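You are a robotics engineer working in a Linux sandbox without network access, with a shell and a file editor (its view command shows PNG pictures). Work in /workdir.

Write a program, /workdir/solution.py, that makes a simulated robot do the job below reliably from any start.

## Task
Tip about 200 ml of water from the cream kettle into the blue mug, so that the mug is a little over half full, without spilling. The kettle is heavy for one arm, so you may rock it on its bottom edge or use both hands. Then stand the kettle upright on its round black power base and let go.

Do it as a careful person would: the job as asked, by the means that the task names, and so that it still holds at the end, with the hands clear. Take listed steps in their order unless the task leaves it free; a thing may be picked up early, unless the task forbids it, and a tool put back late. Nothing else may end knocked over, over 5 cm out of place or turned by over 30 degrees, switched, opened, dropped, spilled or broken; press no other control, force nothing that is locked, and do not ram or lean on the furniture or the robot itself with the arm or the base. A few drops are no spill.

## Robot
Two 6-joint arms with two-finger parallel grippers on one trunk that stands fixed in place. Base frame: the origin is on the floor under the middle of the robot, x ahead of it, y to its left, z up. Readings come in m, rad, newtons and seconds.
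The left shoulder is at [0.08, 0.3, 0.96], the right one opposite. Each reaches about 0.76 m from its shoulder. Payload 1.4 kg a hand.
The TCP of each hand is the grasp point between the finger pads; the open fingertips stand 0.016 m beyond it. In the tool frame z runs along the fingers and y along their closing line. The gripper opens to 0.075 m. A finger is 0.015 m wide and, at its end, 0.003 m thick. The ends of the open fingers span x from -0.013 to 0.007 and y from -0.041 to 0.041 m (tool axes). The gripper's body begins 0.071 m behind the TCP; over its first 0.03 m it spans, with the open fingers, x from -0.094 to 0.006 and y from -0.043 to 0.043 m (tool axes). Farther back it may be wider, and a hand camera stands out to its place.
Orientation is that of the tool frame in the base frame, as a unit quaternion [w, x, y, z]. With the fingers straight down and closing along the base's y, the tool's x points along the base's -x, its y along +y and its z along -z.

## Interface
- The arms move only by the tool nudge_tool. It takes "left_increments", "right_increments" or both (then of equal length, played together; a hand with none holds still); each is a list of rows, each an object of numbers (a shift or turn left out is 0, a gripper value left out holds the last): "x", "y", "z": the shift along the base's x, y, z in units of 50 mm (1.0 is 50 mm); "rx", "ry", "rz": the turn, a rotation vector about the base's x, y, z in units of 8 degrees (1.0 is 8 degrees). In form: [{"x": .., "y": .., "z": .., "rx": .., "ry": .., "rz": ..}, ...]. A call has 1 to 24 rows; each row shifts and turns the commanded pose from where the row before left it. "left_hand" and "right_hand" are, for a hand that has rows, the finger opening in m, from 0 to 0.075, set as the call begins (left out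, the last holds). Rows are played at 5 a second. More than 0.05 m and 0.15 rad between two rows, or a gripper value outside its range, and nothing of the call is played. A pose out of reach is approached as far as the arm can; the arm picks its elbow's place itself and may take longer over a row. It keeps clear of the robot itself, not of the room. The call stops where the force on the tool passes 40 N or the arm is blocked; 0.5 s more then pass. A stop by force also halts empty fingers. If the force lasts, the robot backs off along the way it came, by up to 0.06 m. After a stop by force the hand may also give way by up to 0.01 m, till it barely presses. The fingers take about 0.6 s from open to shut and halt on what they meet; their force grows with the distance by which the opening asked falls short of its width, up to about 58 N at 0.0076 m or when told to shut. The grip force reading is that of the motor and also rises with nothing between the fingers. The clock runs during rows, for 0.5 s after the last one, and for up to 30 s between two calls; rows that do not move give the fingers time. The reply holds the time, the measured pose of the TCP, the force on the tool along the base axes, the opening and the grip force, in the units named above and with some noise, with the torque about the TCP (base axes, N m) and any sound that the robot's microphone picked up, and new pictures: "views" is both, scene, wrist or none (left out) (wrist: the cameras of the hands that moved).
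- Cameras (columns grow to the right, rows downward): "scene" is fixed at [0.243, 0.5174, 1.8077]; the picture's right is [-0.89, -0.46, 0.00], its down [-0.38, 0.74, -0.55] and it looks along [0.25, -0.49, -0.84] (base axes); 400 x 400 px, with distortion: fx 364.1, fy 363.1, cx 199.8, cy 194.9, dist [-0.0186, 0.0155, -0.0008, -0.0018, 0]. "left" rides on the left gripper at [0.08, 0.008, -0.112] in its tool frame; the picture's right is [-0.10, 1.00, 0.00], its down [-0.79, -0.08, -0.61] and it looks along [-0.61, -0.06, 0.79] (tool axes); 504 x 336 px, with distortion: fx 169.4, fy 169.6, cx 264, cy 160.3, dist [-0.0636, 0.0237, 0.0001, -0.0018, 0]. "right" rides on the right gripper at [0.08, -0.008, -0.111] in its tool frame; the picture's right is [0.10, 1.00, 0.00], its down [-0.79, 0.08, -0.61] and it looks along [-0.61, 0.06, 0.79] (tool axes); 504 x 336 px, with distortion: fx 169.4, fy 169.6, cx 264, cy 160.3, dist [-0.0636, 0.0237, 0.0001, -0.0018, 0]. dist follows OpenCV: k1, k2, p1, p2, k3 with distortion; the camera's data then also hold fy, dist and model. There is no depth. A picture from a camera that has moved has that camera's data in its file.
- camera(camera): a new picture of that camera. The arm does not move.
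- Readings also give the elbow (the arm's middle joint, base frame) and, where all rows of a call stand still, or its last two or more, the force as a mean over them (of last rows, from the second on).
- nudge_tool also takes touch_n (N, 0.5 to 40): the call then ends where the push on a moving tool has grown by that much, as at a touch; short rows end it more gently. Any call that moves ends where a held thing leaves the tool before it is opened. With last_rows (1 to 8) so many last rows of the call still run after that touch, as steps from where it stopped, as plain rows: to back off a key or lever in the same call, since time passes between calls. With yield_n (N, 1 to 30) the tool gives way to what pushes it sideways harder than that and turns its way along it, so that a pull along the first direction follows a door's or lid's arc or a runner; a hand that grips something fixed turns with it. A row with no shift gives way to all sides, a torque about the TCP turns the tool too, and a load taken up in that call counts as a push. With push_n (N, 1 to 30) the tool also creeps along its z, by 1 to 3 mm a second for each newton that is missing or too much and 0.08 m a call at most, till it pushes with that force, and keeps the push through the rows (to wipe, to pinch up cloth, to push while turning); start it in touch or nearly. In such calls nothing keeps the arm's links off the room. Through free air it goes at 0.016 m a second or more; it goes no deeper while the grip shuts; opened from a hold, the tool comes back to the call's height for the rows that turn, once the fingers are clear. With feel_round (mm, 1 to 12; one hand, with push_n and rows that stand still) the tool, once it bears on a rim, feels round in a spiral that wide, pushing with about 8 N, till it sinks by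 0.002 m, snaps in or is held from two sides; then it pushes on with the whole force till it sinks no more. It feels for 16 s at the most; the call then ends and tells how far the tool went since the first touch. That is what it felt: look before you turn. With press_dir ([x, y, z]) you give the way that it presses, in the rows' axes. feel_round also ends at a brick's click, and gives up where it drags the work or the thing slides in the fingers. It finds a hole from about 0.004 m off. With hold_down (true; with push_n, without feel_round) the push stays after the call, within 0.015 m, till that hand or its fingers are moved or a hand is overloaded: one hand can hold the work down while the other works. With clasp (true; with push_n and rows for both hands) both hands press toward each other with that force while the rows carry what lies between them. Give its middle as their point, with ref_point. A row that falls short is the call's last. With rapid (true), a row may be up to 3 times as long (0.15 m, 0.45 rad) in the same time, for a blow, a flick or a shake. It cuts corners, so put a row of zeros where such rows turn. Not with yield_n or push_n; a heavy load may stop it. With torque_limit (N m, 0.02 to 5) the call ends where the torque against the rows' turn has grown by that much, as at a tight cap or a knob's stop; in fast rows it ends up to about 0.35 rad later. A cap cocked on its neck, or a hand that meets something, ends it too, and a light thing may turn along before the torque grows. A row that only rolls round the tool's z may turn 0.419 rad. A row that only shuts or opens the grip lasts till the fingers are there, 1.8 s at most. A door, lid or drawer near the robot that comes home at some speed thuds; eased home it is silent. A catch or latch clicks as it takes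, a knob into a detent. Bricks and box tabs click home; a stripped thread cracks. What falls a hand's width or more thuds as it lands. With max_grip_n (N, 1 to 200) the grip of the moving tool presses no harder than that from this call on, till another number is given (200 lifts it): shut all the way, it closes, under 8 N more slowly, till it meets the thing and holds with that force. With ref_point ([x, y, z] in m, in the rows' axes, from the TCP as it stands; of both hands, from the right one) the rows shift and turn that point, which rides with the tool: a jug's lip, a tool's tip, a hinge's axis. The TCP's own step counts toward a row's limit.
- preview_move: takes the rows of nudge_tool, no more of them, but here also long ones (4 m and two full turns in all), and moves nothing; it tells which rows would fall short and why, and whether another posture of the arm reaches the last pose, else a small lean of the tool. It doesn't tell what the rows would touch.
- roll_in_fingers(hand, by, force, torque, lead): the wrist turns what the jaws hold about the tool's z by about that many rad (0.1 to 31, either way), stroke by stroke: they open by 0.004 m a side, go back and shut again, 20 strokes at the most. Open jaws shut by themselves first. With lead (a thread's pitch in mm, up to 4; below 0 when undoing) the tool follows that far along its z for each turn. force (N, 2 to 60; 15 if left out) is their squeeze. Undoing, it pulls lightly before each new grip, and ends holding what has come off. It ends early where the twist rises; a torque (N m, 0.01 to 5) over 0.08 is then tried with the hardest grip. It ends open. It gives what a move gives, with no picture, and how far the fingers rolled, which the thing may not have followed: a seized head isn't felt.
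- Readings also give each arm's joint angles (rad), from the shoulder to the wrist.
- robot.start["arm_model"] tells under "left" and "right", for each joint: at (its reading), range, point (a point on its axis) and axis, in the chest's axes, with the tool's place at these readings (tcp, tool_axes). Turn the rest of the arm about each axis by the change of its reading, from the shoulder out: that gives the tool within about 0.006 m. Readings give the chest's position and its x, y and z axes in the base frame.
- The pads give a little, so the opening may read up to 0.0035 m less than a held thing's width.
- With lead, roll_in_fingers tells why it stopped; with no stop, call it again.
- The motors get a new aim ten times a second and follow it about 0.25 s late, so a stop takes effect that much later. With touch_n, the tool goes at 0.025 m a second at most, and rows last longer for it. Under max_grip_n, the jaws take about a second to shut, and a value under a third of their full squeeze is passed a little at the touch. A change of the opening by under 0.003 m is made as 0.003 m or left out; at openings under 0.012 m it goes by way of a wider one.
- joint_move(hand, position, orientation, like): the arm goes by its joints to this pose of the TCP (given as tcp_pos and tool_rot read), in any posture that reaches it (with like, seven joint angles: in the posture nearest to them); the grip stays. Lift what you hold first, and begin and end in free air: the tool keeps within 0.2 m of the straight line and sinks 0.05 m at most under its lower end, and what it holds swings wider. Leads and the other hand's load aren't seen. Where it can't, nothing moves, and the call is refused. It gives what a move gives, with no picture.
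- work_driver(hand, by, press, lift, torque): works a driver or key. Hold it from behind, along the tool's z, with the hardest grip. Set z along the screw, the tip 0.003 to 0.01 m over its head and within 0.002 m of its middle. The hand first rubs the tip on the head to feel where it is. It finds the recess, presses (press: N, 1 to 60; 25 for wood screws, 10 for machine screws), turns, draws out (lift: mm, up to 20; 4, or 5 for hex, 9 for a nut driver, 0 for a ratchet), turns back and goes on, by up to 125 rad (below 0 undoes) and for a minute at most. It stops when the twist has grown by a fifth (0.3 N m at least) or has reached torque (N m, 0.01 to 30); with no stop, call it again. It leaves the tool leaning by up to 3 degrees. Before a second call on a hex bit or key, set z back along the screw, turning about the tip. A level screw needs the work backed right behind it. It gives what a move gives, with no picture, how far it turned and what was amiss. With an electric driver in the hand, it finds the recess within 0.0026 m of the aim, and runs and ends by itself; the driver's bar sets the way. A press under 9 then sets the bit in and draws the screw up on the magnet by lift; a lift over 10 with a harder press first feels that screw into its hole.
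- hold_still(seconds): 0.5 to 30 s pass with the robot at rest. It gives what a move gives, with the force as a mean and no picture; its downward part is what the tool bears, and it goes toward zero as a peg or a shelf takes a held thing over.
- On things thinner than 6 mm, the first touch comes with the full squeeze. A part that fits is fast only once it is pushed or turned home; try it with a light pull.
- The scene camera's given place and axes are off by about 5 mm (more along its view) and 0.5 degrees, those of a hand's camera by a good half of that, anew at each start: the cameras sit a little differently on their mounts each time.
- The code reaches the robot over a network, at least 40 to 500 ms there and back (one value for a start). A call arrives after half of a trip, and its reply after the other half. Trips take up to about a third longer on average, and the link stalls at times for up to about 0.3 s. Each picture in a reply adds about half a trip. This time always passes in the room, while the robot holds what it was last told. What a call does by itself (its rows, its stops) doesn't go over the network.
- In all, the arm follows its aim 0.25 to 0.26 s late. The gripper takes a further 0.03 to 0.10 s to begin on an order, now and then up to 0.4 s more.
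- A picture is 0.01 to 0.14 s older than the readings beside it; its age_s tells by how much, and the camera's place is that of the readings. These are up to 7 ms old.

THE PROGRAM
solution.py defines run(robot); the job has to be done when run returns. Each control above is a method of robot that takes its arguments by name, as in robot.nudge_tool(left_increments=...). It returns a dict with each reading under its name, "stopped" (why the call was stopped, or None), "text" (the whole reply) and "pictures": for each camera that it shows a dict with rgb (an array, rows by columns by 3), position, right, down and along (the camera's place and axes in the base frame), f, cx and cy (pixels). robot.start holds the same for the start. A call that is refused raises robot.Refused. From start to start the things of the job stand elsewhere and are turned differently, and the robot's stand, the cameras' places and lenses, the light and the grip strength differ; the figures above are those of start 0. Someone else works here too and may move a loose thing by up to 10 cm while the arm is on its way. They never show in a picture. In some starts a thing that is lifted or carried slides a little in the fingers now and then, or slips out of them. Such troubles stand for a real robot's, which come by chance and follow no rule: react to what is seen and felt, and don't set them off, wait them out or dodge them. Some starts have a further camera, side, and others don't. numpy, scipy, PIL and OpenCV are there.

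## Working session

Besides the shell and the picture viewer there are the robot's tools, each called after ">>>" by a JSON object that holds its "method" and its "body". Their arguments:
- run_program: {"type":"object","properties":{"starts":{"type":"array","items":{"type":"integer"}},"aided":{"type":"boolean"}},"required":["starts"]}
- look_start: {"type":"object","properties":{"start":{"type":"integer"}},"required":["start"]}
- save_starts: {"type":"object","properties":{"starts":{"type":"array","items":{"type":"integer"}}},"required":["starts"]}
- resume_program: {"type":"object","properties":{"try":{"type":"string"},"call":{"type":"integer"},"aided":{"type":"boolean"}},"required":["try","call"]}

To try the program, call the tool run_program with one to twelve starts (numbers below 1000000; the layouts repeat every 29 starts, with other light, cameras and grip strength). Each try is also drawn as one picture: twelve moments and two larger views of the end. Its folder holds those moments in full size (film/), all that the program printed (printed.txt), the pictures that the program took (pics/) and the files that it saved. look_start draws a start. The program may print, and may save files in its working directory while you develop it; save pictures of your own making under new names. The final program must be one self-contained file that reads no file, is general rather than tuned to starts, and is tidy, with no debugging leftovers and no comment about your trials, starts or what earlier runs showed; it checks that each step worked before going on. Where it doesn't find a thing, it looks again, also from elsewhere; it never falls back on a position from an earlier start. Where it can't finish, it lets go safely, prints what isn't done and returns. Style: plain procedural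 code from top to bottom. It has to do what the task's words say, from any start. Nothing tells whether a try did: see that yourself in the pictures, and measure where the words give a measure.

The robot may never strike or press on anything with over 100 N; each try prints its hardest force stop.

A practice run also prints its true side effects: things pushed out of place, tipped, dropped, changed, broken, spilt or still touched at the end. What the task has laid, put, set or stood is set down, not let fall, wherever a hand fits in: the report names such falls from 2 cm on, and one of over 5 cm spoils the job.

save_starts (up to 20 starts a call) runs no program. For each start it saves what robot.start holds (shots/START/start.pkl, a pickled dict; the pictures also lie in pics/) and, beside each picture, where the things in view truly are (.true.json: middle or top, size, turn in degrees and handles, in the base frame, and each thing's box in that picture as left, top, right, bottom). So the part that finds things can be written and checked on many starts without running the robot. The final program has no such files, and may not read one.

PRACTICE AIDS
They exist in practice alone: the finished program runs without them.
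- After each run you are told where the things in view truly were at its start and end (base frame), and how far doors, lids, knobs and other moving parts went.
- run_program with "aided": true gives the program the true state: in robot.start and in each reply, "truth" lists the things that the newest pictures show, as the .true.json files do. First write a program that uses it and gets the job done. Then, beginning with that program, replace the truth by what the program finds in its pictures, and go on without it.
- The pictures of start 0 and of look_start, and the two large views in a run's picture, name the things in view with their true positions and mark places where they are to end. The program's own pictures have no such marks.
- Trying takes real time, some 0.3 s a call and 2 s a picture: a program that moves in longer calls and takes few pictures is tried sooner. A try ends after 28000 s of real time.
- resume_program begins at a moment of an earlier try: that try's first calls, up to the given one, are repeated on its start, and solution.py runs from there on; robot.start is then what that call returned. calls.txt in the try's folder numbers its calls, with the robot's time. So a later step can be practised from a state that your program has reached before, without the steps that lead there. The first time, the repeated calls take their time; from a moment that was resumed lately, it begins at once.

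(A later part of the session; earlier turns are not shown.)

View /workdir/view/a.png

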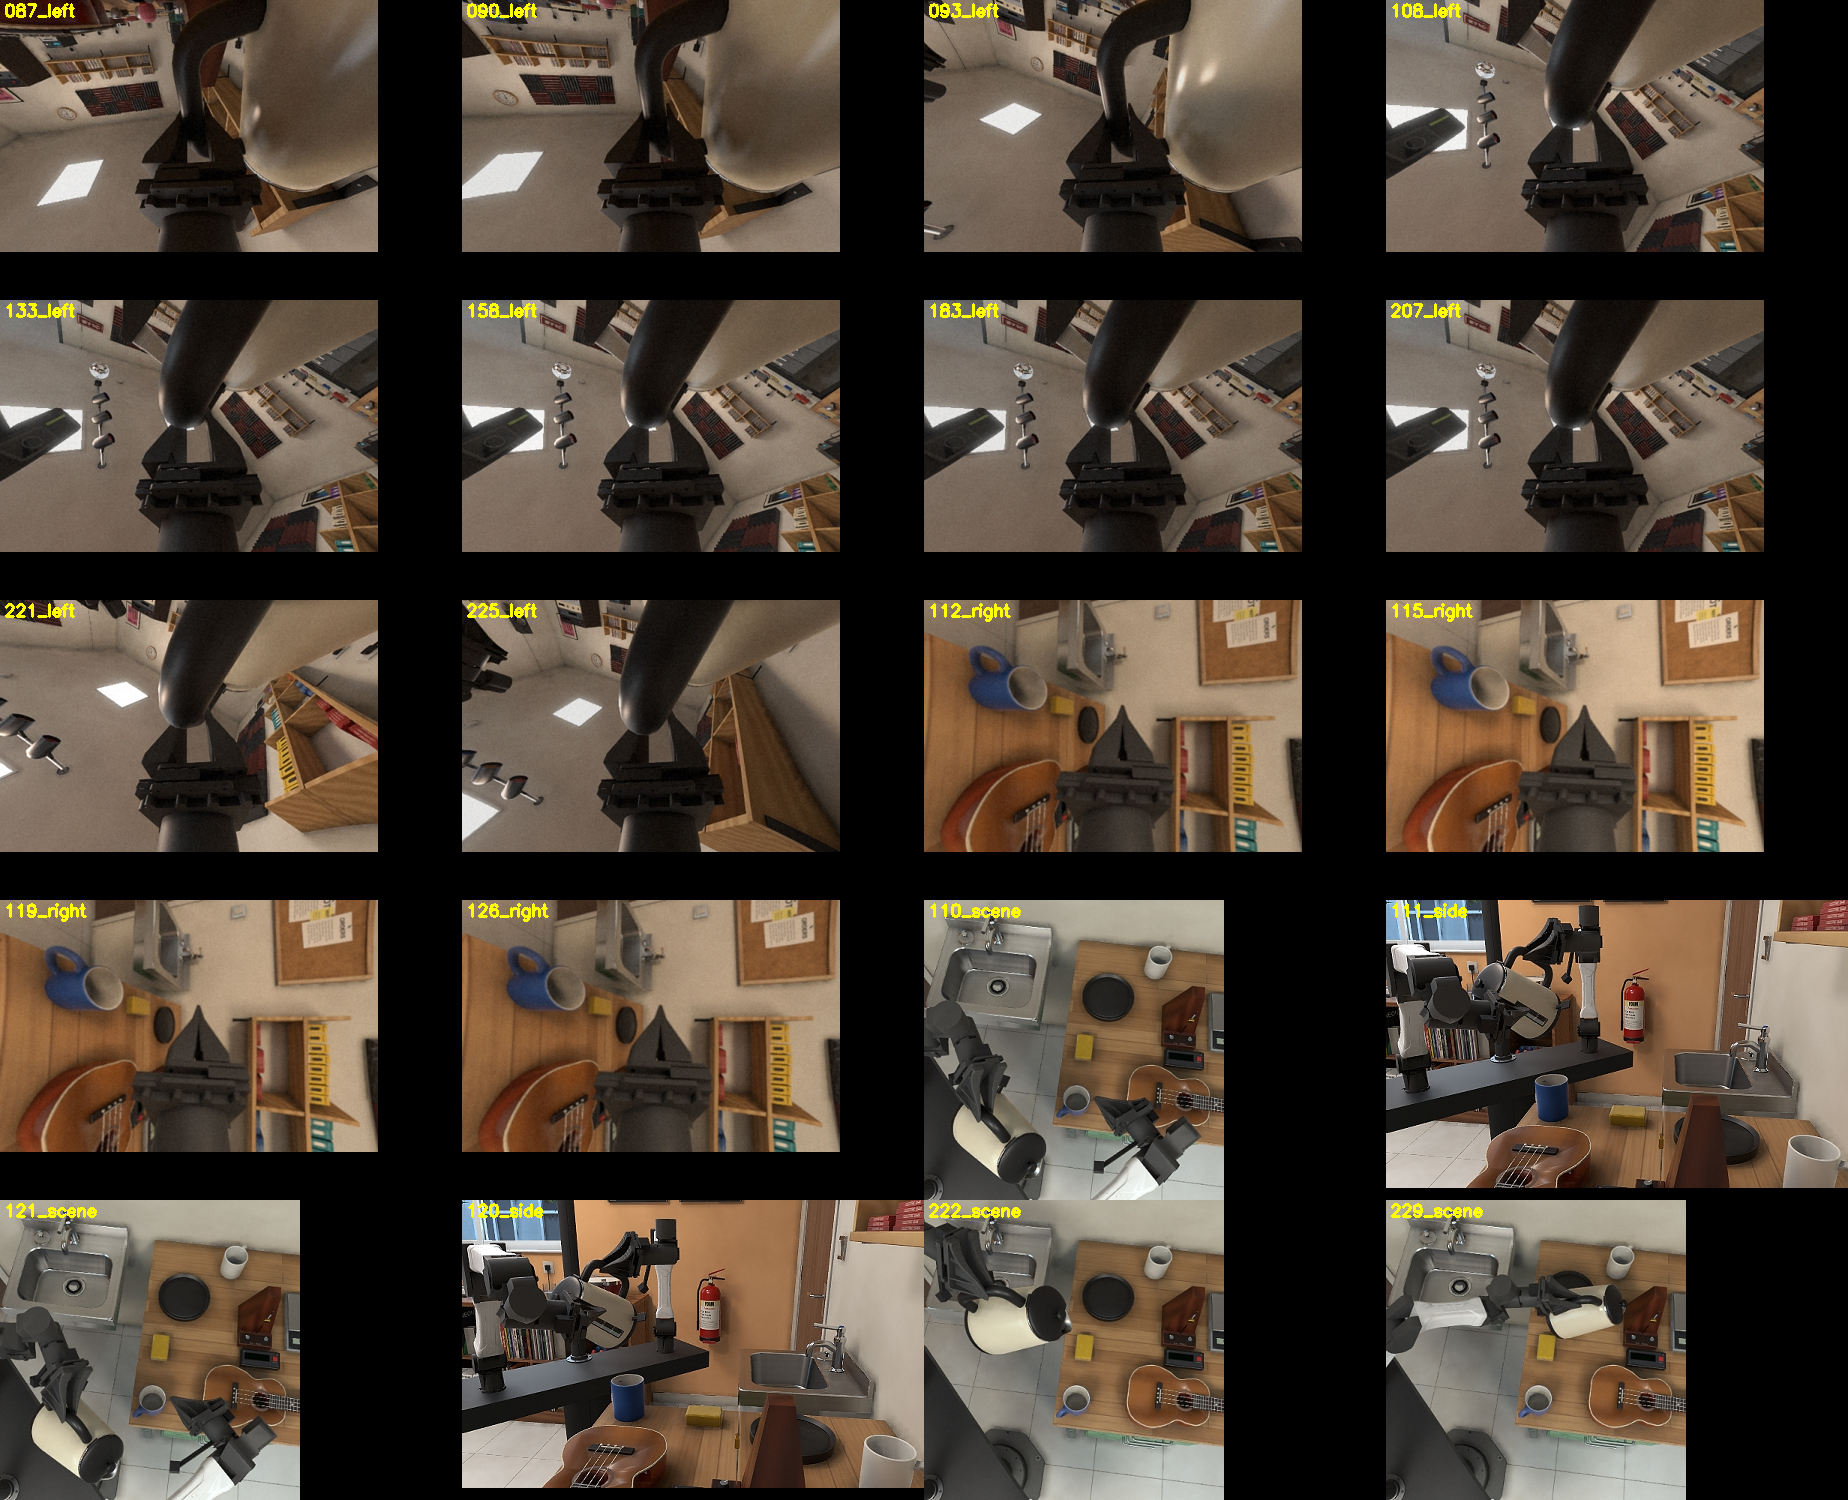

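```bash
cd /workdir && ls dev src; cat dev/mk.sh; cat src/dbg.py; cat src/30_plan.py
```

```text
dev:
cal.py
cal2.py
cal3.py
common.py
crop.py
e0.py
e1.py
e10.py
e11.py
e12.py
e13.py
e14.py
e15.py
e16.py
e17.py
e18.py
e19.py
e2.py
e20.py
e21.py
e22.py
e23.py
e24.py
e25.py
e26.py
e27.py
e28.py
e29.py
e3.py
e30.py
e31.py
e32.py
e33.py
e4.py
e40.py
e41.py
e42.py
e43.py
e5.py
e50.py
e51.py
e52.py
e6.py
e60.py
e7.py
e8.py
e9.py
ed.py
ekf.py
feas.py
final.py
fits.py
fl.py
fr.py
fr2.py
fr3.py
g1.py
g2.py
g3.py
g4.py
g5.py
g6.py
kin.py
lag.py
lag2.py
lag3.py
last.sh
level.py
level2.py
lib.py
looks.py
looks2.py
lv.py
lv2.py
lv3.py
lv4.py
lv5.py
lv6.py
lv7.py
lv8.py
lv9.py
m.py
map.py
mk.sh
mont.py
ov.py
plan.py
plan2.py
rect.py
rect2.py
rep.py
shots.py
srch.py
srch2.py
stiff.py
stiff2.py
stiff3.py
stiff4.py
t1.py
t10.py
t11.py
t12.py
t13.py
t14.py
t15.py
t16.py
t17.py
t18.py
t19.py
t2.py
t20.py
t3.py
t4.py
t5.py
t6.py
t7.py
t8.py
t9.py
tab.py
vis.py
watch.py

src:
10_arm.py
20_see.py
30_plan.py
40_take.py
50_carry.py
60_pour.py
70_run.py
dbg.py
#!/bin/sh
# mk.sh NAME [RUN CALL [KEY]]
cd /workdir; cat $(ls src/[1-8]*.py) src/dbg.py dev/$1.py > solution.py
[ -n "$2" ] && python -c "
import pickle;print('\\nRESUMED =',repr(($3,pickle.load(open('runs/$2/states.pkl','rb'))[${4:-$3}])))" >> solution.py
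python -c "import ast;ast.parse(open('solution.py').read())"


import pickle
np.set_printoptions(precision=3, suppress=True, linewidth=170)
LOG = []; FITS = []; TRUTH = []
def fmt(v, n=1): return '[' + ' '.join(f'{x:.{n}f}' for x in v) + ']'
def truth():
    T = {}
    for t in TRUTH:
        if t['name'] == 'mug' and t['centre'][0] > 0.72: continue
        T[t['name']] = t
    return T
def true_kettle():
    k = truth()['kettle']; a = k['yaw'] * DEG
    return np.r_[k['centre'][:2], 0.876] - 0.0315 * unit(a), a
def true_pose():
    T = truth(); A, B = [], []
    for n, key, p in (('kettle', 'centre', (-0.0315, 0, 0.098)), ('kettle', 'handles', (-0.1255, 0, 0.113)), ('kettle lid', 'pivot', (-0.0617, 0, 0.199)),
                      ('kettle lid', 'centre', (-0.0037, -0.0005, 0.199)), ('kettle switch', 'pivot', (-0.036, 0.0625, 0.022)), ('kettle switch', 'centre', (-0.0555, 0.0963, 0.022))):
        if n in T and (key == 'pivot' or abs(T[n].get('now', 0)) < 0.5): A.append(p); B.append(np.reshape(T[n][key], -1))
    if len(A) < 2: return None
    if len(A) == 2:
        k = T['kettle']; K = kettle_axes((k['yaw'] + 180) * DEG, k['tilt'] * DEG); return B[0] - K @ A[0], K
    A, B = np.array(A), np.array(B); K = Rotation.align_vectors(B - B.mean(0), A - A.mean(0))[0].as_matrix()
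    return B.mean(0) - K @ A.mean(0), K
def angles(K):
    y = K[:, 1]; sp = bearing(y) - np.pi / 2; M = about('z', -sp) @ K
    return np.array([wrap(sp), np.arctan2(M[0, 2], M[0, 0]), np.arcsin(y[2])]) / DEG
def true_mug():
    k = truth()['mug']; a = k['yaw'] * DEG
    return np.r_[k['centre'][:2], 0.86] - 0.019 * unit(a), a
def DEBUG_FIT(pictures, model, values, prior, found, in_sight):
    n = 48; d = values - prior
    s = f"  fit{len(FITS)} {model.__name__[:9]} " + ' '.join(f"{p['camera'][:2]}{fmt(values[CAMERAS[p['camera']][:6]] / DEG) if p['camera'] in SHOULDER else ''}q{found[k]:.2f}/{in_sight[k]:.2f}" for k, p in enumerate(pictures))
    s += f" d{fmt(d[n:] * 1000, 0)}"
    if model is standing_kettle and 'kettle' in truth(): c, a = true_kettle(); s += f" err{fmt((values[n:n+2] - c[:2]) * 1000, 0)}{wrap(values[n+2] - a - np.pi) / DEG:.0f}"
    if VERBOSE: print(s)
    else: say(s)
    FITS.append(1)
    if len(POUR) > 2 and model in (standing_mug, tipped_kettle) and len(FITS) % 5 and found[-1] > 0.6: return
    for k, p in enumerate(pictures):
        px, _, kinds, _ = outline_in(p, model, values); z = 2 if p['f'] < 250 else 3
        im = p['rgb'][..., ::-1].copy(); im[p['layers'][..., 2] < 0.5, 2] = 110; im = cv2.resize(im, None, fx=z, fy=z, interpolation=cv2.INTER_CUBIC); u = (px + 0.5) * z - 0.5
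        for x, kk in zip(u, kinds): cv2.circle(im, tuple(np.round(x * 16).astype(int).tolist()), 16, [(0, 255, 0), (0, 255, 255), (0, 0, 255), (255, 0, 255)][int(kk)], -1, cv2.LINE_AA, 4)
        lo = np.clip(u.min(0) - 50, 0, [im.shape[1] - 50, im.shape[0] - 50]).astype(int); hi = np.maximum(u.max(0) + 50, lo + 50).astype(int)
        cv2.imwrite(f"fit{len(FITS)-1:02d}_{p['camera']}.jpg", im[lo[1]:hi[1], lo[0]:hi[0]])
VERBOSE = False
def DEBUG_SAY(robot, side, tag=''):
    r = state["reply"]; p, R = actual(side); w = sent(side); T = truth()
    s = f"{tag} #{robot.n} t{r['clock']:.0f} e{fmt((p-w[0])*1000,0)} r{fmt(turn_of(R@w[1].T)/DEG,0)} w{grip_width(side)*1000:.1f} lag{np.linalg.norm(state[side]['told'][0] - measured(side)[0]) * 1000:.0f}"
    s += f" F{fmt(r[side + '_force'], 0)}"
    k = T.get('kettle')
    if k: s += f" K{fmt(true_kettle()[0][:2],3)} y{k['yaw']:.0f} t{k['tilt']}"
    k = T.get('kettle base')
    if k: s += f" B{fmt(k['centre'][:2],3)} y{k['yaw']:.0f}"
    for n in ('kettle lid', 'kettle switch'):
        if n in T and abs(T[n]['now']) > 0.5: s += f" {n[7:]}{T[n]['now']}"
    say(s)
def fv(v): return fmt(v[:3] * 1000, 0) + fmt(wrap(v[3:]) / DEG)
def TELL(robot, side, tag=''):
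    if TRUTH: robot.camera(camera='scene')
    DEBUG_SAY(robot, side, tag); tp = true_pose() if TRUTH else None
    if tp: h = held_kettle(side); say('    true', fmt(angles(tp[1])), 'true-held', fv(lip_values(*tp) - lip_values(*h)), 'toe', fmt((tp[0] + tp[1] @ TOE - h[0] - h[1] @ TOE) * 1000, 0), 'toe on base', fmt((tp[0] + tp[1] @ TOE - np.r_[truth().get('kettle base', {'centre': state['kettle']})['centre'][:2], FOOT]) @ about('z', angles(tp[1])[0] * DEG) * 1000, 0))
STATES = {}
RESUMED = None
class Spy:
    def __init__(self, robot):
        self.robot, self.start, self.Refused, self.n = robot, robot.start, robot.Refused, RESUMED[0] if RESUMED else 0
    def __getattr__(self, name):
        def call(*a, **k):
            r = getattr(self.robot, name)(*a, **k); self.n += 1
            if 'truth' in r: TRUTH[:] = r['truth']
            STATES[self.n] = pickle.dumps({k: v for k, v in state.items() if k not in ('reply', 'pictures')} | {'reply': {k: v for k, v in (r if 'clock' in r and 'left_tcp_pos' in r else state['reply']).items() if k != 'pictures'}})
            pickle.dump(STATES, open('states.pkl', 'wb'))
            return r
        return call
def begin(robot):
    state["reply"] = robot.start; TRUTH[:] = robot.start.get('truth', [])
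    if RESUMED: state.update(pickle.loads(RESUMED[1]))
    return Spy(robot)
POUR = []
def DEBUG_POUR(robot, side, picture, tilt, bias):
    level = state['level'] if state['level_seen'] else None
    held = lip_values(*held_kettle(side)); tp = true_pose() if TRUTH else None
    POUR.append(({k: v for k, v in picture.items() if k != 'layers'}, state['mug'], state['errors'], held + bias, tilt, level)); pickle.dump(POUR, open('pour.pkl', 'wb'))
    s = f"pour #{robot.n} t{tilt / DEG:.1f} seen{(held + bias)[4] / DEG:.1f} lip{fmt((held + bias - np.r_[state['mug'][:2], BENCH, 0, 0, 0])[:3] @ about('z', state['spout']) * 1000, 0)} lev{-1 if level is None else level * 1000:.1f}:{state.get('score', 0):.2f} s{state.get('streak', 0):.2f} g{state.get('grain', 0) * 1000:.0f} w{grip_width(side) * 1000:.1f}"
    if tp and 'mug' in truth(): s += f" true{fmt((lip_values(*tp)[:3] - true_mug()[0]) @ about('z', state['spout']) * 1000, 0)}"
    say(s)
def say(*a): print(*a, file=open('log.txt', 'a'))
DEBUG_TEXT = say
main = run
def run(robot): main(begin(robot))


# Places on the kettle, in its own axes, and its weight with the water in N.
TOE, LIP = np.array([0.08, 0, 0]), np.array([0.0767, 0, 0.196])
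BAR, KNOB = np.array([-0.1238, 0, 0.124]), np.array([0.013, 0, 0.215])
HAND_ON_BAR = about("y", 3.1 * DEG) @ hand(-85 * DEG, -2 * DEG)
GRIP = BAR + 0.006 * HAND_ON_BAR[:, 2]
MIDDLE_OF_MASS, WEIGHT = np.array([-0.004, 0, 0.085]), 14.0
RESTING, POISED = 0.15, 0.35

# Balls (x, y, z, radius) that cover a hand in its tool axes and the kettle in its own.
HAND_BALLS = np.array([[-0.003, 0, 0, 0.02], [-0.025, 0, -0.035, 0.04], [-0.044, 0, -0.09, 0.062],
                       [-0.044, 0, -0.15, 0.05], [0.07, 0, -0.115, 0.035], [0.025, 0, -0.13, 0.03]])
KETTLE_BALLS = np.array([[0, 0, 0.04, 0.09], [0, 0, 0.11, 0.08], [0, 0, 0.175, 0.07], [0.06, 0, 0.185, 0.025],
                         [-0.11, 0, 0.06, 0.035], [-0.11, 0, 0.15, 0.04]])
CAMERA_PLACE = {"left": np.array([0.08, 0.008, -0.112]), "right": np.array([0.08, -0.008, -0.111])}
CAMERA_AXES = np.array([[0, 1, 0], [-0.79, 0, -0.61], [-0.61, 0, 0.79]])
OTHER = {"left": "right", "right": "left"}


def kettle_with(local, point, spout, tilt):
    """The kettle's origin and axes when a place on it is at point."""
    axes = kettle_axes(spout, tilt)
    return point - axes @ local, axes


def hand_on(origin, axes):
    """The hand's pose that goes with a pose of the held kettle."""
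    place, tool = state["grasp"]
    return origin + axes @ place, axes @ tool


def kettle_in(point, axes):
    """The pose of the held kettle that goes with a pose of the hand."""
    place, tool = state["grasp"]
    return point - axes @ tool.T @ place, axes @ tool.T


def held_kettle(side, hand_pose=actual):
    return kettle_in(*hand_pose(side))


def carrying_load(axes):
    lever = axes @ (MIDDLE_OF_MASS - state["grasp"][0])
    return state["weight"] * np.r_[UP, np.cross(lever, UP)]


def sag(side, kettle, load):
    """The way from the hand to its command when it holds the kettle in this pose."""
    joints = joints_to(side, *hand_on(*kettle))[0]
    return pose_for(side, joints + give(side, joints, load) + DROOP)[0] - pose_for(side, joints)[0]


def placed(balls, origin, axes):
    return np.c_[origin + balls[:, :3] @ axes.T, balls[:, 3]]


def arm_balls(side, place, axes):
    points = arm_points(side, joints_for(side, place, axes)[0])[0]
    links = np.vstack([np.linspace(a, b, 5) for a, b in zip(points[:3], points[1:4])])
    return np.vstack([placed(HAND_BALLS, place, axes), np.c_[links, np.full(len(links), 0.045)]])


def gap(first, second):
    return (np.linalg.norm(first[:, None, :3] - second[None, :, :3], axis=2) - first[:, None, 3] - second[None, :, 3]).min()


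def lip_pose(values):
    """The kettle's origin and axes for its lip's place and its spout bearing, tilt and lean."""
    axes = kettle_axes(*values[3:])
    return values[:3] - axes @ LIP, axes


def lip_values(origin, axes):
    return np.r_[origin + axes @ LIP, Rotation.from_matrix(axes).as_euler("ZXY")[[0, 2, 1]]]


def tipped_kettle(values):
    return [(kettle_outline, *lip_pose(values))]


def pouring_values(mug, spout, tilt, higher=0.0):
    """The lip is over the mug's near half, as low as it can be with the foot clear of what lies on the bench."""
    drop = (kettle_axes(spout, tilt) @ (LIP - TOE))[2]
    lip = np.r_[mug[:2], max(BENCH + 0.125, BENCH + 0.085 + drop) + higher] - 0.014 * unit(spout)
    return np.r_[lip, spout, tilt, 0.0]


def pouring_cost(side, mug, spout):
    """Low where the arm sags little, has room to move and is far from its wrist's limits."""
    worst = 0
    for tilt in np.array([45, 65, 85]) * DEG:
        kettle = lip_pose(pouring_values(mug, spout, tilt))
        joints, spare = joints_to(side, *hand_on(*kettle))
        room = np.minimum(joints - JOINT_LOW, JOINT_HIGH - joints).min()
        balls = placed(KETTLE_BALLS, *kettle)
        worst = max(worst, np.linalg.norm(sag(side, kettle, carrying_load(kettle[1]))) + 0.15 * max(abs(joints[4]) - 66 * DEG, 0)
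                    + 0.5 * max(12 * DEG - room, 0) + 2 * max(0.03 - spare, 0) + max(0.13 - (balls[:, 0] - balls[:, 3]).min(), 0))
    return worst


def pouring_way(side, mug):
    """The best bearing for the spout."""
    spouts = bearing(np.r_[mug[:2], 0] - SHOULDER[side]) + np.arange(-20, 121, 4) * DEG
    return min(spouts, key=lambda spout: pouring_cost(side, mug, spout))


def view_margin(points, eye, axes):
    """How far points lie inside the part of a hand's picture that its shut fingers leave free, as a tangent."""
    right, down, along = CAMERA_AXES @ axes.T @ (points - eye).T
    across, down = np.abs(right) / np.maximum(along, 0.01), down / np.maximum(along, 0.01)
    return np.min([1.35 - across, 0.9 - np.abs(down), 0.8 * (across - 0.75 * down - 0.21)])


def watching_pose(side, mug, spout):
    """A pose from which this hand's camera looks into the mug and at the lip, clear of the kettle and the other arm."""
    sweep = [lip_pose(pouring_values(mug, spout, tilt * DEG, higher)) for tilt, higher in ((45, 0.06), (65, 0), (85, 0), (50, 0))]
    busy = np.vstack([np.vstack([placed(KETTLE_BALLS, *pose), arm_balls(OTHER[side], *hand_on(*pose))]) for pose in sweep])
    rim = np.r_[mug[:2], BENCH + MUG_HEIGHT]
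    busy = np.vstack([busy, np.r_[rim, 0.04], np.r_[state["kettle"][:2], BENCH, 0.25]])
    wanted = rim + np.vstack([ring(0.04, -0.08, 8), ring(0.04, 0, 8), ring(0.02, 0.05, 4)])
    lid = sweep[1][0] + ring(0.06, 0.2, 8) @ sweep[1][1].T

    def pose(choice):
        around, elevation, distance, heading, pitch, roll = choice
        eye = rim + distance * (np.cos(elevation) * unit(around) + np.sin(elevation) * UP)
        axes = hand(bearing(rim - SHOULDER[side]) + heading, pitch, roll)
        return eye - axes @ CAMERA_PLACE[side], axes

    def cost(choice):
        (around, elevation, distance), (place, axes) = choice[:3], pose(choice)
        eye, balls = place + axes @ CAMERA_PLACE[side], arm_balls(side, place, axes)
        lowest = (balls[:6, 2] - balls[:6, 3]).min()
        return (20 * max(0.03 - spare_reach(side, place, axes), 0) + 50 * max(0.035 - gap(balls, busy), 0)
                + 20 * max(BENCH + 0.13 - lowest, 0) + 3 * abs(distance - 0.18) + 2 * abs(elevation - 50 * DEG)
                + 0.8 * max(abs(wrap(around - spout)) - 98 * DEG, 0) + 3 * max(0.15 - view_margin(wanted, eye, axes), 0)
                + max(0.05 - view_margin(lid, eye, axes), 0))

    around = bearing(SHOULDER[side] - rim)
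    bounds = [(around - 2.2, around + 2.2), (0.6, 1.2), (0.15, 0.3), (-1.4, 1.4), (-0.4, 1.5), (-2.0, 2.0)]
    results = [differential_evolution(cost, bounds, popsize=8, maxiter=80, seed=seed, polish=False) for seed in range(3)]
    return pose(min(results, key=lambda result: result.fun).x)
```

```bash
cd /workdir && cat src/10_arm.py
```

```text
"""Tips 200 ml of water from the kettle into the mug, then stands the kettle on its power base.

The kettle is turned on its base till its handle suits one hand. That hand rocks it onto its bottom edge, draws it
near and lifts it. The other hand's camera watches the lip and the water's level during the pour. Things are found
by fitting their outlines in the pictures, which also teaches where the cameras and hands truly are.
"""
import cv2
import numpy as np
from scipy.ndimage import median_filter
from scipy.optimize import differential_evolution
from scipy.spatial.transform import Rotation

DEG = np.pi / 180
UP = np.array([0.0, 0.0, 1.0])

# The arms: joints are base turn, shoulder, elbow, wrist pitch, wrist yaw and roll.
SHOULDER = {"left": np.array([0.06, 0.3, 0.96]), "right": np.array([0.06, -0.3, 0.96])}
UPPER_ARM, FOREARM, WRIST_LINK, ELBOW_BEND = 0.264, 0.25234, 0.074, 0.24008
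WRIST_TO_TCP = np.array([0.044, 0.0, 0.1663])
LEVEL_HAND = np.array([[0, 0, 1.0], [0, 1, 0], [-1, 0, 0]])
JOINT_LOW = np.array([-140, -85, 19, -86, -86, -116]) * DEG
JOINT_HIGH = np.array([140, 116, 170, 86, 86, 116]) * DEG
STIFFNESS = np.array([80, 80, 80, 10.5, 10.5, 10.5])
FRICTION = np.array([0.2, 0.7, 0.6, 0.45, 0.35, 0.35]) * DEG
DROOP = np.array([0.0, 0.3, -0.2, -0.5, 0.0, 0.0]) * DEG

# Each camera's error has twelve numbers: in the joints of its arm, then a turn and a shift on its mount.
CAMERAS = {"left": np.arange(12), "right": 12 + np.arange(12), "scene": 24 + np.arange(12), "side": 36 + np.arange(12)}
HAND_DOUBT = np.r_[np.array([1.2, 1.8, 1.8, 3, 2.7, 3, 0.3, 0.3, 0.3]) * DEG, 0.0017, 0.0017, 0.0035]
FIXED_DOUBT = np.r_[np.zeros(6), np.full(3, 0.5 * DEG), 0.005, 0.005, 0.01]
JOINT_PLAY = 0.25 * DEG
NO_TRIM = np.zeros(3), np.eye(3)

# The newest reply, the cameras' errors and the doubt in them, what each arm was told, and what is known of the things.
state = {}


def unit(angle):
    return np.array([np.cos(angle), np.sin(angle), 0.0])


def bearing(vector):
    return np.arctan2(vector[1], vector[0])


def wrap(angle):
    return (angle + np.pi) % (2 * np.pi) - np.pi


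def flat(vector):
    return np.hypot(vector[0], vector[1])


def turn(vector):
    return Rotation.from_rotvec(vector).as_matrix()


def turn_of(matrix):
    return Rotation.from_matrix(matrix).as_rotvec()


def about(axis, angle):
    c, s = np.cos(angle), np.sin(angle)
    if axis == "x":
        return np.array([[1, 0, 0], [0, c, -s], [0, s, c]])
    if axis == "y":
        return np.array([[c, 0, s], [0, 1, 0], [-s, 0, c]])
    return np.array([[c, -s, 0], [s, c, 0], [0, 0, 1]])


def hand(heading, pitch, roll=0.0):
    """Tool axes for fingers that point along heading and down by pitch; unrolled, the camera is underneath."""
    return about("z", heading) @ about("y", pitch) @ about("x", roll) @ LEVEL_HAND


def joints_for(side, place, axes):
    """Joint angles for a tool pose, and the reach in m that is to spare there."""
    wrist = place - axes @ WRIST_TO_TCP - SHOULDER[side]
    swing = bearing(wrist)
    local = about("z", -swing) @ axes @ LEVEL_HAND.T
    yaw = np.arcsin(np.clip(local[1, 0], -1, 1))
    pitch = np.arctan2(-local[2, 0], local[0, 0])
    rest = (about("y", pitch) @ about("z", yaw)).T @ local
    out = flat(wrist) - 0.02 - WRIST_LINK * np.cos(pitch)
    up = wrist[2] + WRIST_LINK * np.sin(pitch)
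    span = np.hypot(out, up)
    reached = min(span, UPPER_ARM + FOREARM - 0.0012)
    bend = np.arccos(max((reached**2 - UPPER_ARM**2 - FOREARM**2) / (2 * UPPER_ARM * FOREARM), -1))
    shoulder = np.arctan2(out, up) - np.arctan2(FOREARM * np.sin(bend), UPPER_ARM + FOREARM * np.cos(bend))
    elbow = bend + ELBOW_BEND
    angles = [swing, shoulder, elbow, pitch + np.pi / 2 - shoulder - elbow, yaw, np.arctan2(rest[2, 1], rest[1, 1])]
    return np.array(angles), UPPER_ARM + FOREARM - span


def arm_points(side, joints):
    """Shoulder, elbow, forearm's end, wrist and TCP for these joint angles, and the tool axes."""
    swing, shoulder, elbow, wrist_pitch, yaw, roll = joints
    fore, pitch = shoulder + elbow - ELBOW_BEND, shoulder + elbow + wrist_pitch - np.pi / 2
    links = [[0.02, 0, 0], [UPPER_ARM * np.sin(shoulder), 0, UPPER_ARM * np.cos(shoulder)],
             [FOREARM * np.sin(fore), 0, FOREARM * np.cos(fore)],
             [WRIST_LINK * np.cos(pitch), 0, -WRIST_LINK * np.sin(pitch)]]
    points = np.cumsum(links, axis=0) @ about("z", swing).T + SHOULDER[side]
    axes = about("z", swing) @ about("y", pitch) @ about("z", yaw) @ about("x", roll) @ LEVEL_HAND
    return np.vstack([points, points[-1] + axes @ WRIST_TO_TCP]), axes


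def pose_for(side, joints):
    points, axes = arm_points(side, joints)
    return points[-1], axes


def joint_error(side):
    return state["errors"][CAMERAS[side][:6]]


def joints_to(side, place, axes):
    """As joints_for, but as the joints will read: allows for the error last seen in their readings."""
    joints, spare = joints_for(side, place, axes)
    return joints - joint_error(side), spare


def spare_reach(side, place, axes):
    """Reach to spare at a pose; below zero it is too far, or beyond a joint's range."""
    joints, spare = joints_to(side, place, axes)
    beyond = np.delete(np.maximum(JOINT_LOW - joints, joints - JOINT_HIGH), 2).max()
    return min(spare, -0.3 * beyond)


def give(side, joints, load):
    """How far each joint has to be told beyond its angle for the TCP to exert a load (force, then torque)."""
    place, axes = pose_for(side, joints)
    nearby = [pose_for(side, joints + 1e-5 * step) for step in np.eye(6)]
    levers = np.array([np.r_[p - place, turn_of(a @ axes.T)] for p, a in nearby]) / 1e-5
    return levers @ load / STIFFNESS


def measured(side):
    w, x, y, z = state["reply"][side + "_tool_rot"]
    return np.array(state["reply"][side + "_tcp_pos"]), Rotation.from_quat([x, y, z, w]).as_matrix()


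def grip_width(side):
    return state["reply"][side + "_grip_width"]


def read_joints(side):
    return joints_for(side, *measured(side))[0]


def actual(side):
    return pose_for(side, read_joints(side) + joint_error(side))


def sent(side):
    return pose_for(side, state[side]["joints"] + joint_error(side))


def restart_from_here(side):
    """Takes the arm to be meant, and told, to be where it reads."""
    state[side].update(joints=read_joints(side), told=measured(side), trim=NO_TRIM)


def eased(count):
    return (1 - np.cos(np.pi * np.arange(1, count + 1) / count)) / 2


def aim_for(side, place, axes, load=None):
    """What to tell a hand next for it to come to a pose, allowing for the joints' droop and friction and for a load.

    It always stays a little short of a straight arm, from which the elbow may bend the wrong way."""
    arm, joints = state[side], joints_to(side, place, axes)[0]
    arm["way"] = np.clip(arm["way"] + (joints - arm["joints"]) / (0.4 * DEG), -1, 1)
    arm["joints"] = joints
    extra = np.zeros(6) if load is None else give(side, joints, load)
    place, axes = pose_for(side, np.clip(joints + DROOP + extra + (FRICTION + 0.1 * np.abs(extra)) * arm["way"], JOINT_LOW, JOINT_HIGH))
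    return pose_for(side, joints_for(side, place + arm["trim"][0], arm["trim"][1] @ axes)[0])


def went_through(side, reply):
    state["reply"] = reply
    if reply["stopped"]:
        print(f"The {side} arm {reply['stopped'][:80]}")
        restart_from_here(side)
    return not reply["stopped"]


def follow(robot, side, poses, opening=None, loads=None, **options):
    """Takes a hand through poses, a row or more for each. False if it was stopped."""
    rows = []
    for index, pose in enumerate(poses):
        (start, start_axes), (goal, goal_axes) = state[side]["told"], aim_for(side, *pose, loads and loads[index])
        shift, spin = goal - start, turn_of(goal_axes @ start_axes.T)
        count = int(max(np.linalg.norm(shift) / 0.048, np.linalg.norm(spin) / 0.145)) + 1
        rows += [dict(zip(("x", "y", "z", "rx", "ry", "rz"), (np.r_[shift / 0.05, spin / (8 * DEG)] / count).tolist()))] * count
        state[side]["told"] = goal, goal_axes
    if opening is not None:
        options[side + "_hand"] = opening
    return all(went_through(side, robot.nudge_tool(**{side + "_increments": rows[first:first + 24]}, **options))
               for first in range(0, len(rows), 24))


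def step(robot, side, pose, load=None):
    """A short move by the joints. Under load, rows would count as blocked where the arm rests far below its command."""
    state[side]["trim"] = NO_TRIM
    place, axes = aim_for(side, *pose, load)
    try:
        reply = robot.joint_move(hand=side, position=place.tolist(), like=list(state["reply"][side + "_joint angles"]),
                                 orientation=Rotation.from_matrix(axes).as_quat()[[3, 0, 1, 2]].tolist())
    except robot.Refused as refusal:
        DEBUG_TEXT("refused", refusal)
        return follow(robot, side, [pose], loads=[load])
    state[side]["told"] = place, axes
    return went_through(side, reply)


def move(robot, side, place, axes=None, pace=4 * DEG, **options):
    """A move in which the joints turn together, starting and ending gently, by pace a row on average."""
    start = state[side]["joints"] + joint_error(side)
    goal = joints_for(side, place, sent(side)[1] if axes is None else axes)[0]
    path = [pose_for(side, start + (goal - start) * share) for share in eased(int(np.abs(goal - start).max() / pace) + 2)]
    return follow(robot, side, path + path[-1:], **options)


def set_fingers(robot, side, opening, force=200, rows=5):
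    return follow(robot, side, [sent(side)] * rows, opening, max_grip_n=force)


def settle(robot, side, within=0.003):
    """In free air, trims the command till the hand reads where it was sent."""
    for _ in range(3):
        (place, axes), (goal, goal_axes), (shift, spin) = actual(side), sent(side), state[side]["trim"]
        if np.linalg.norm(place - goal) < within:
            break
        state[side]["trim"] = shift + 0.7 * (goal - place), turn(0.5 * turn_of(goal_axes @ axes.T)) @ spin
        if not follow(robot, side, [sent(side)] * 3):
            return False
    return True
```

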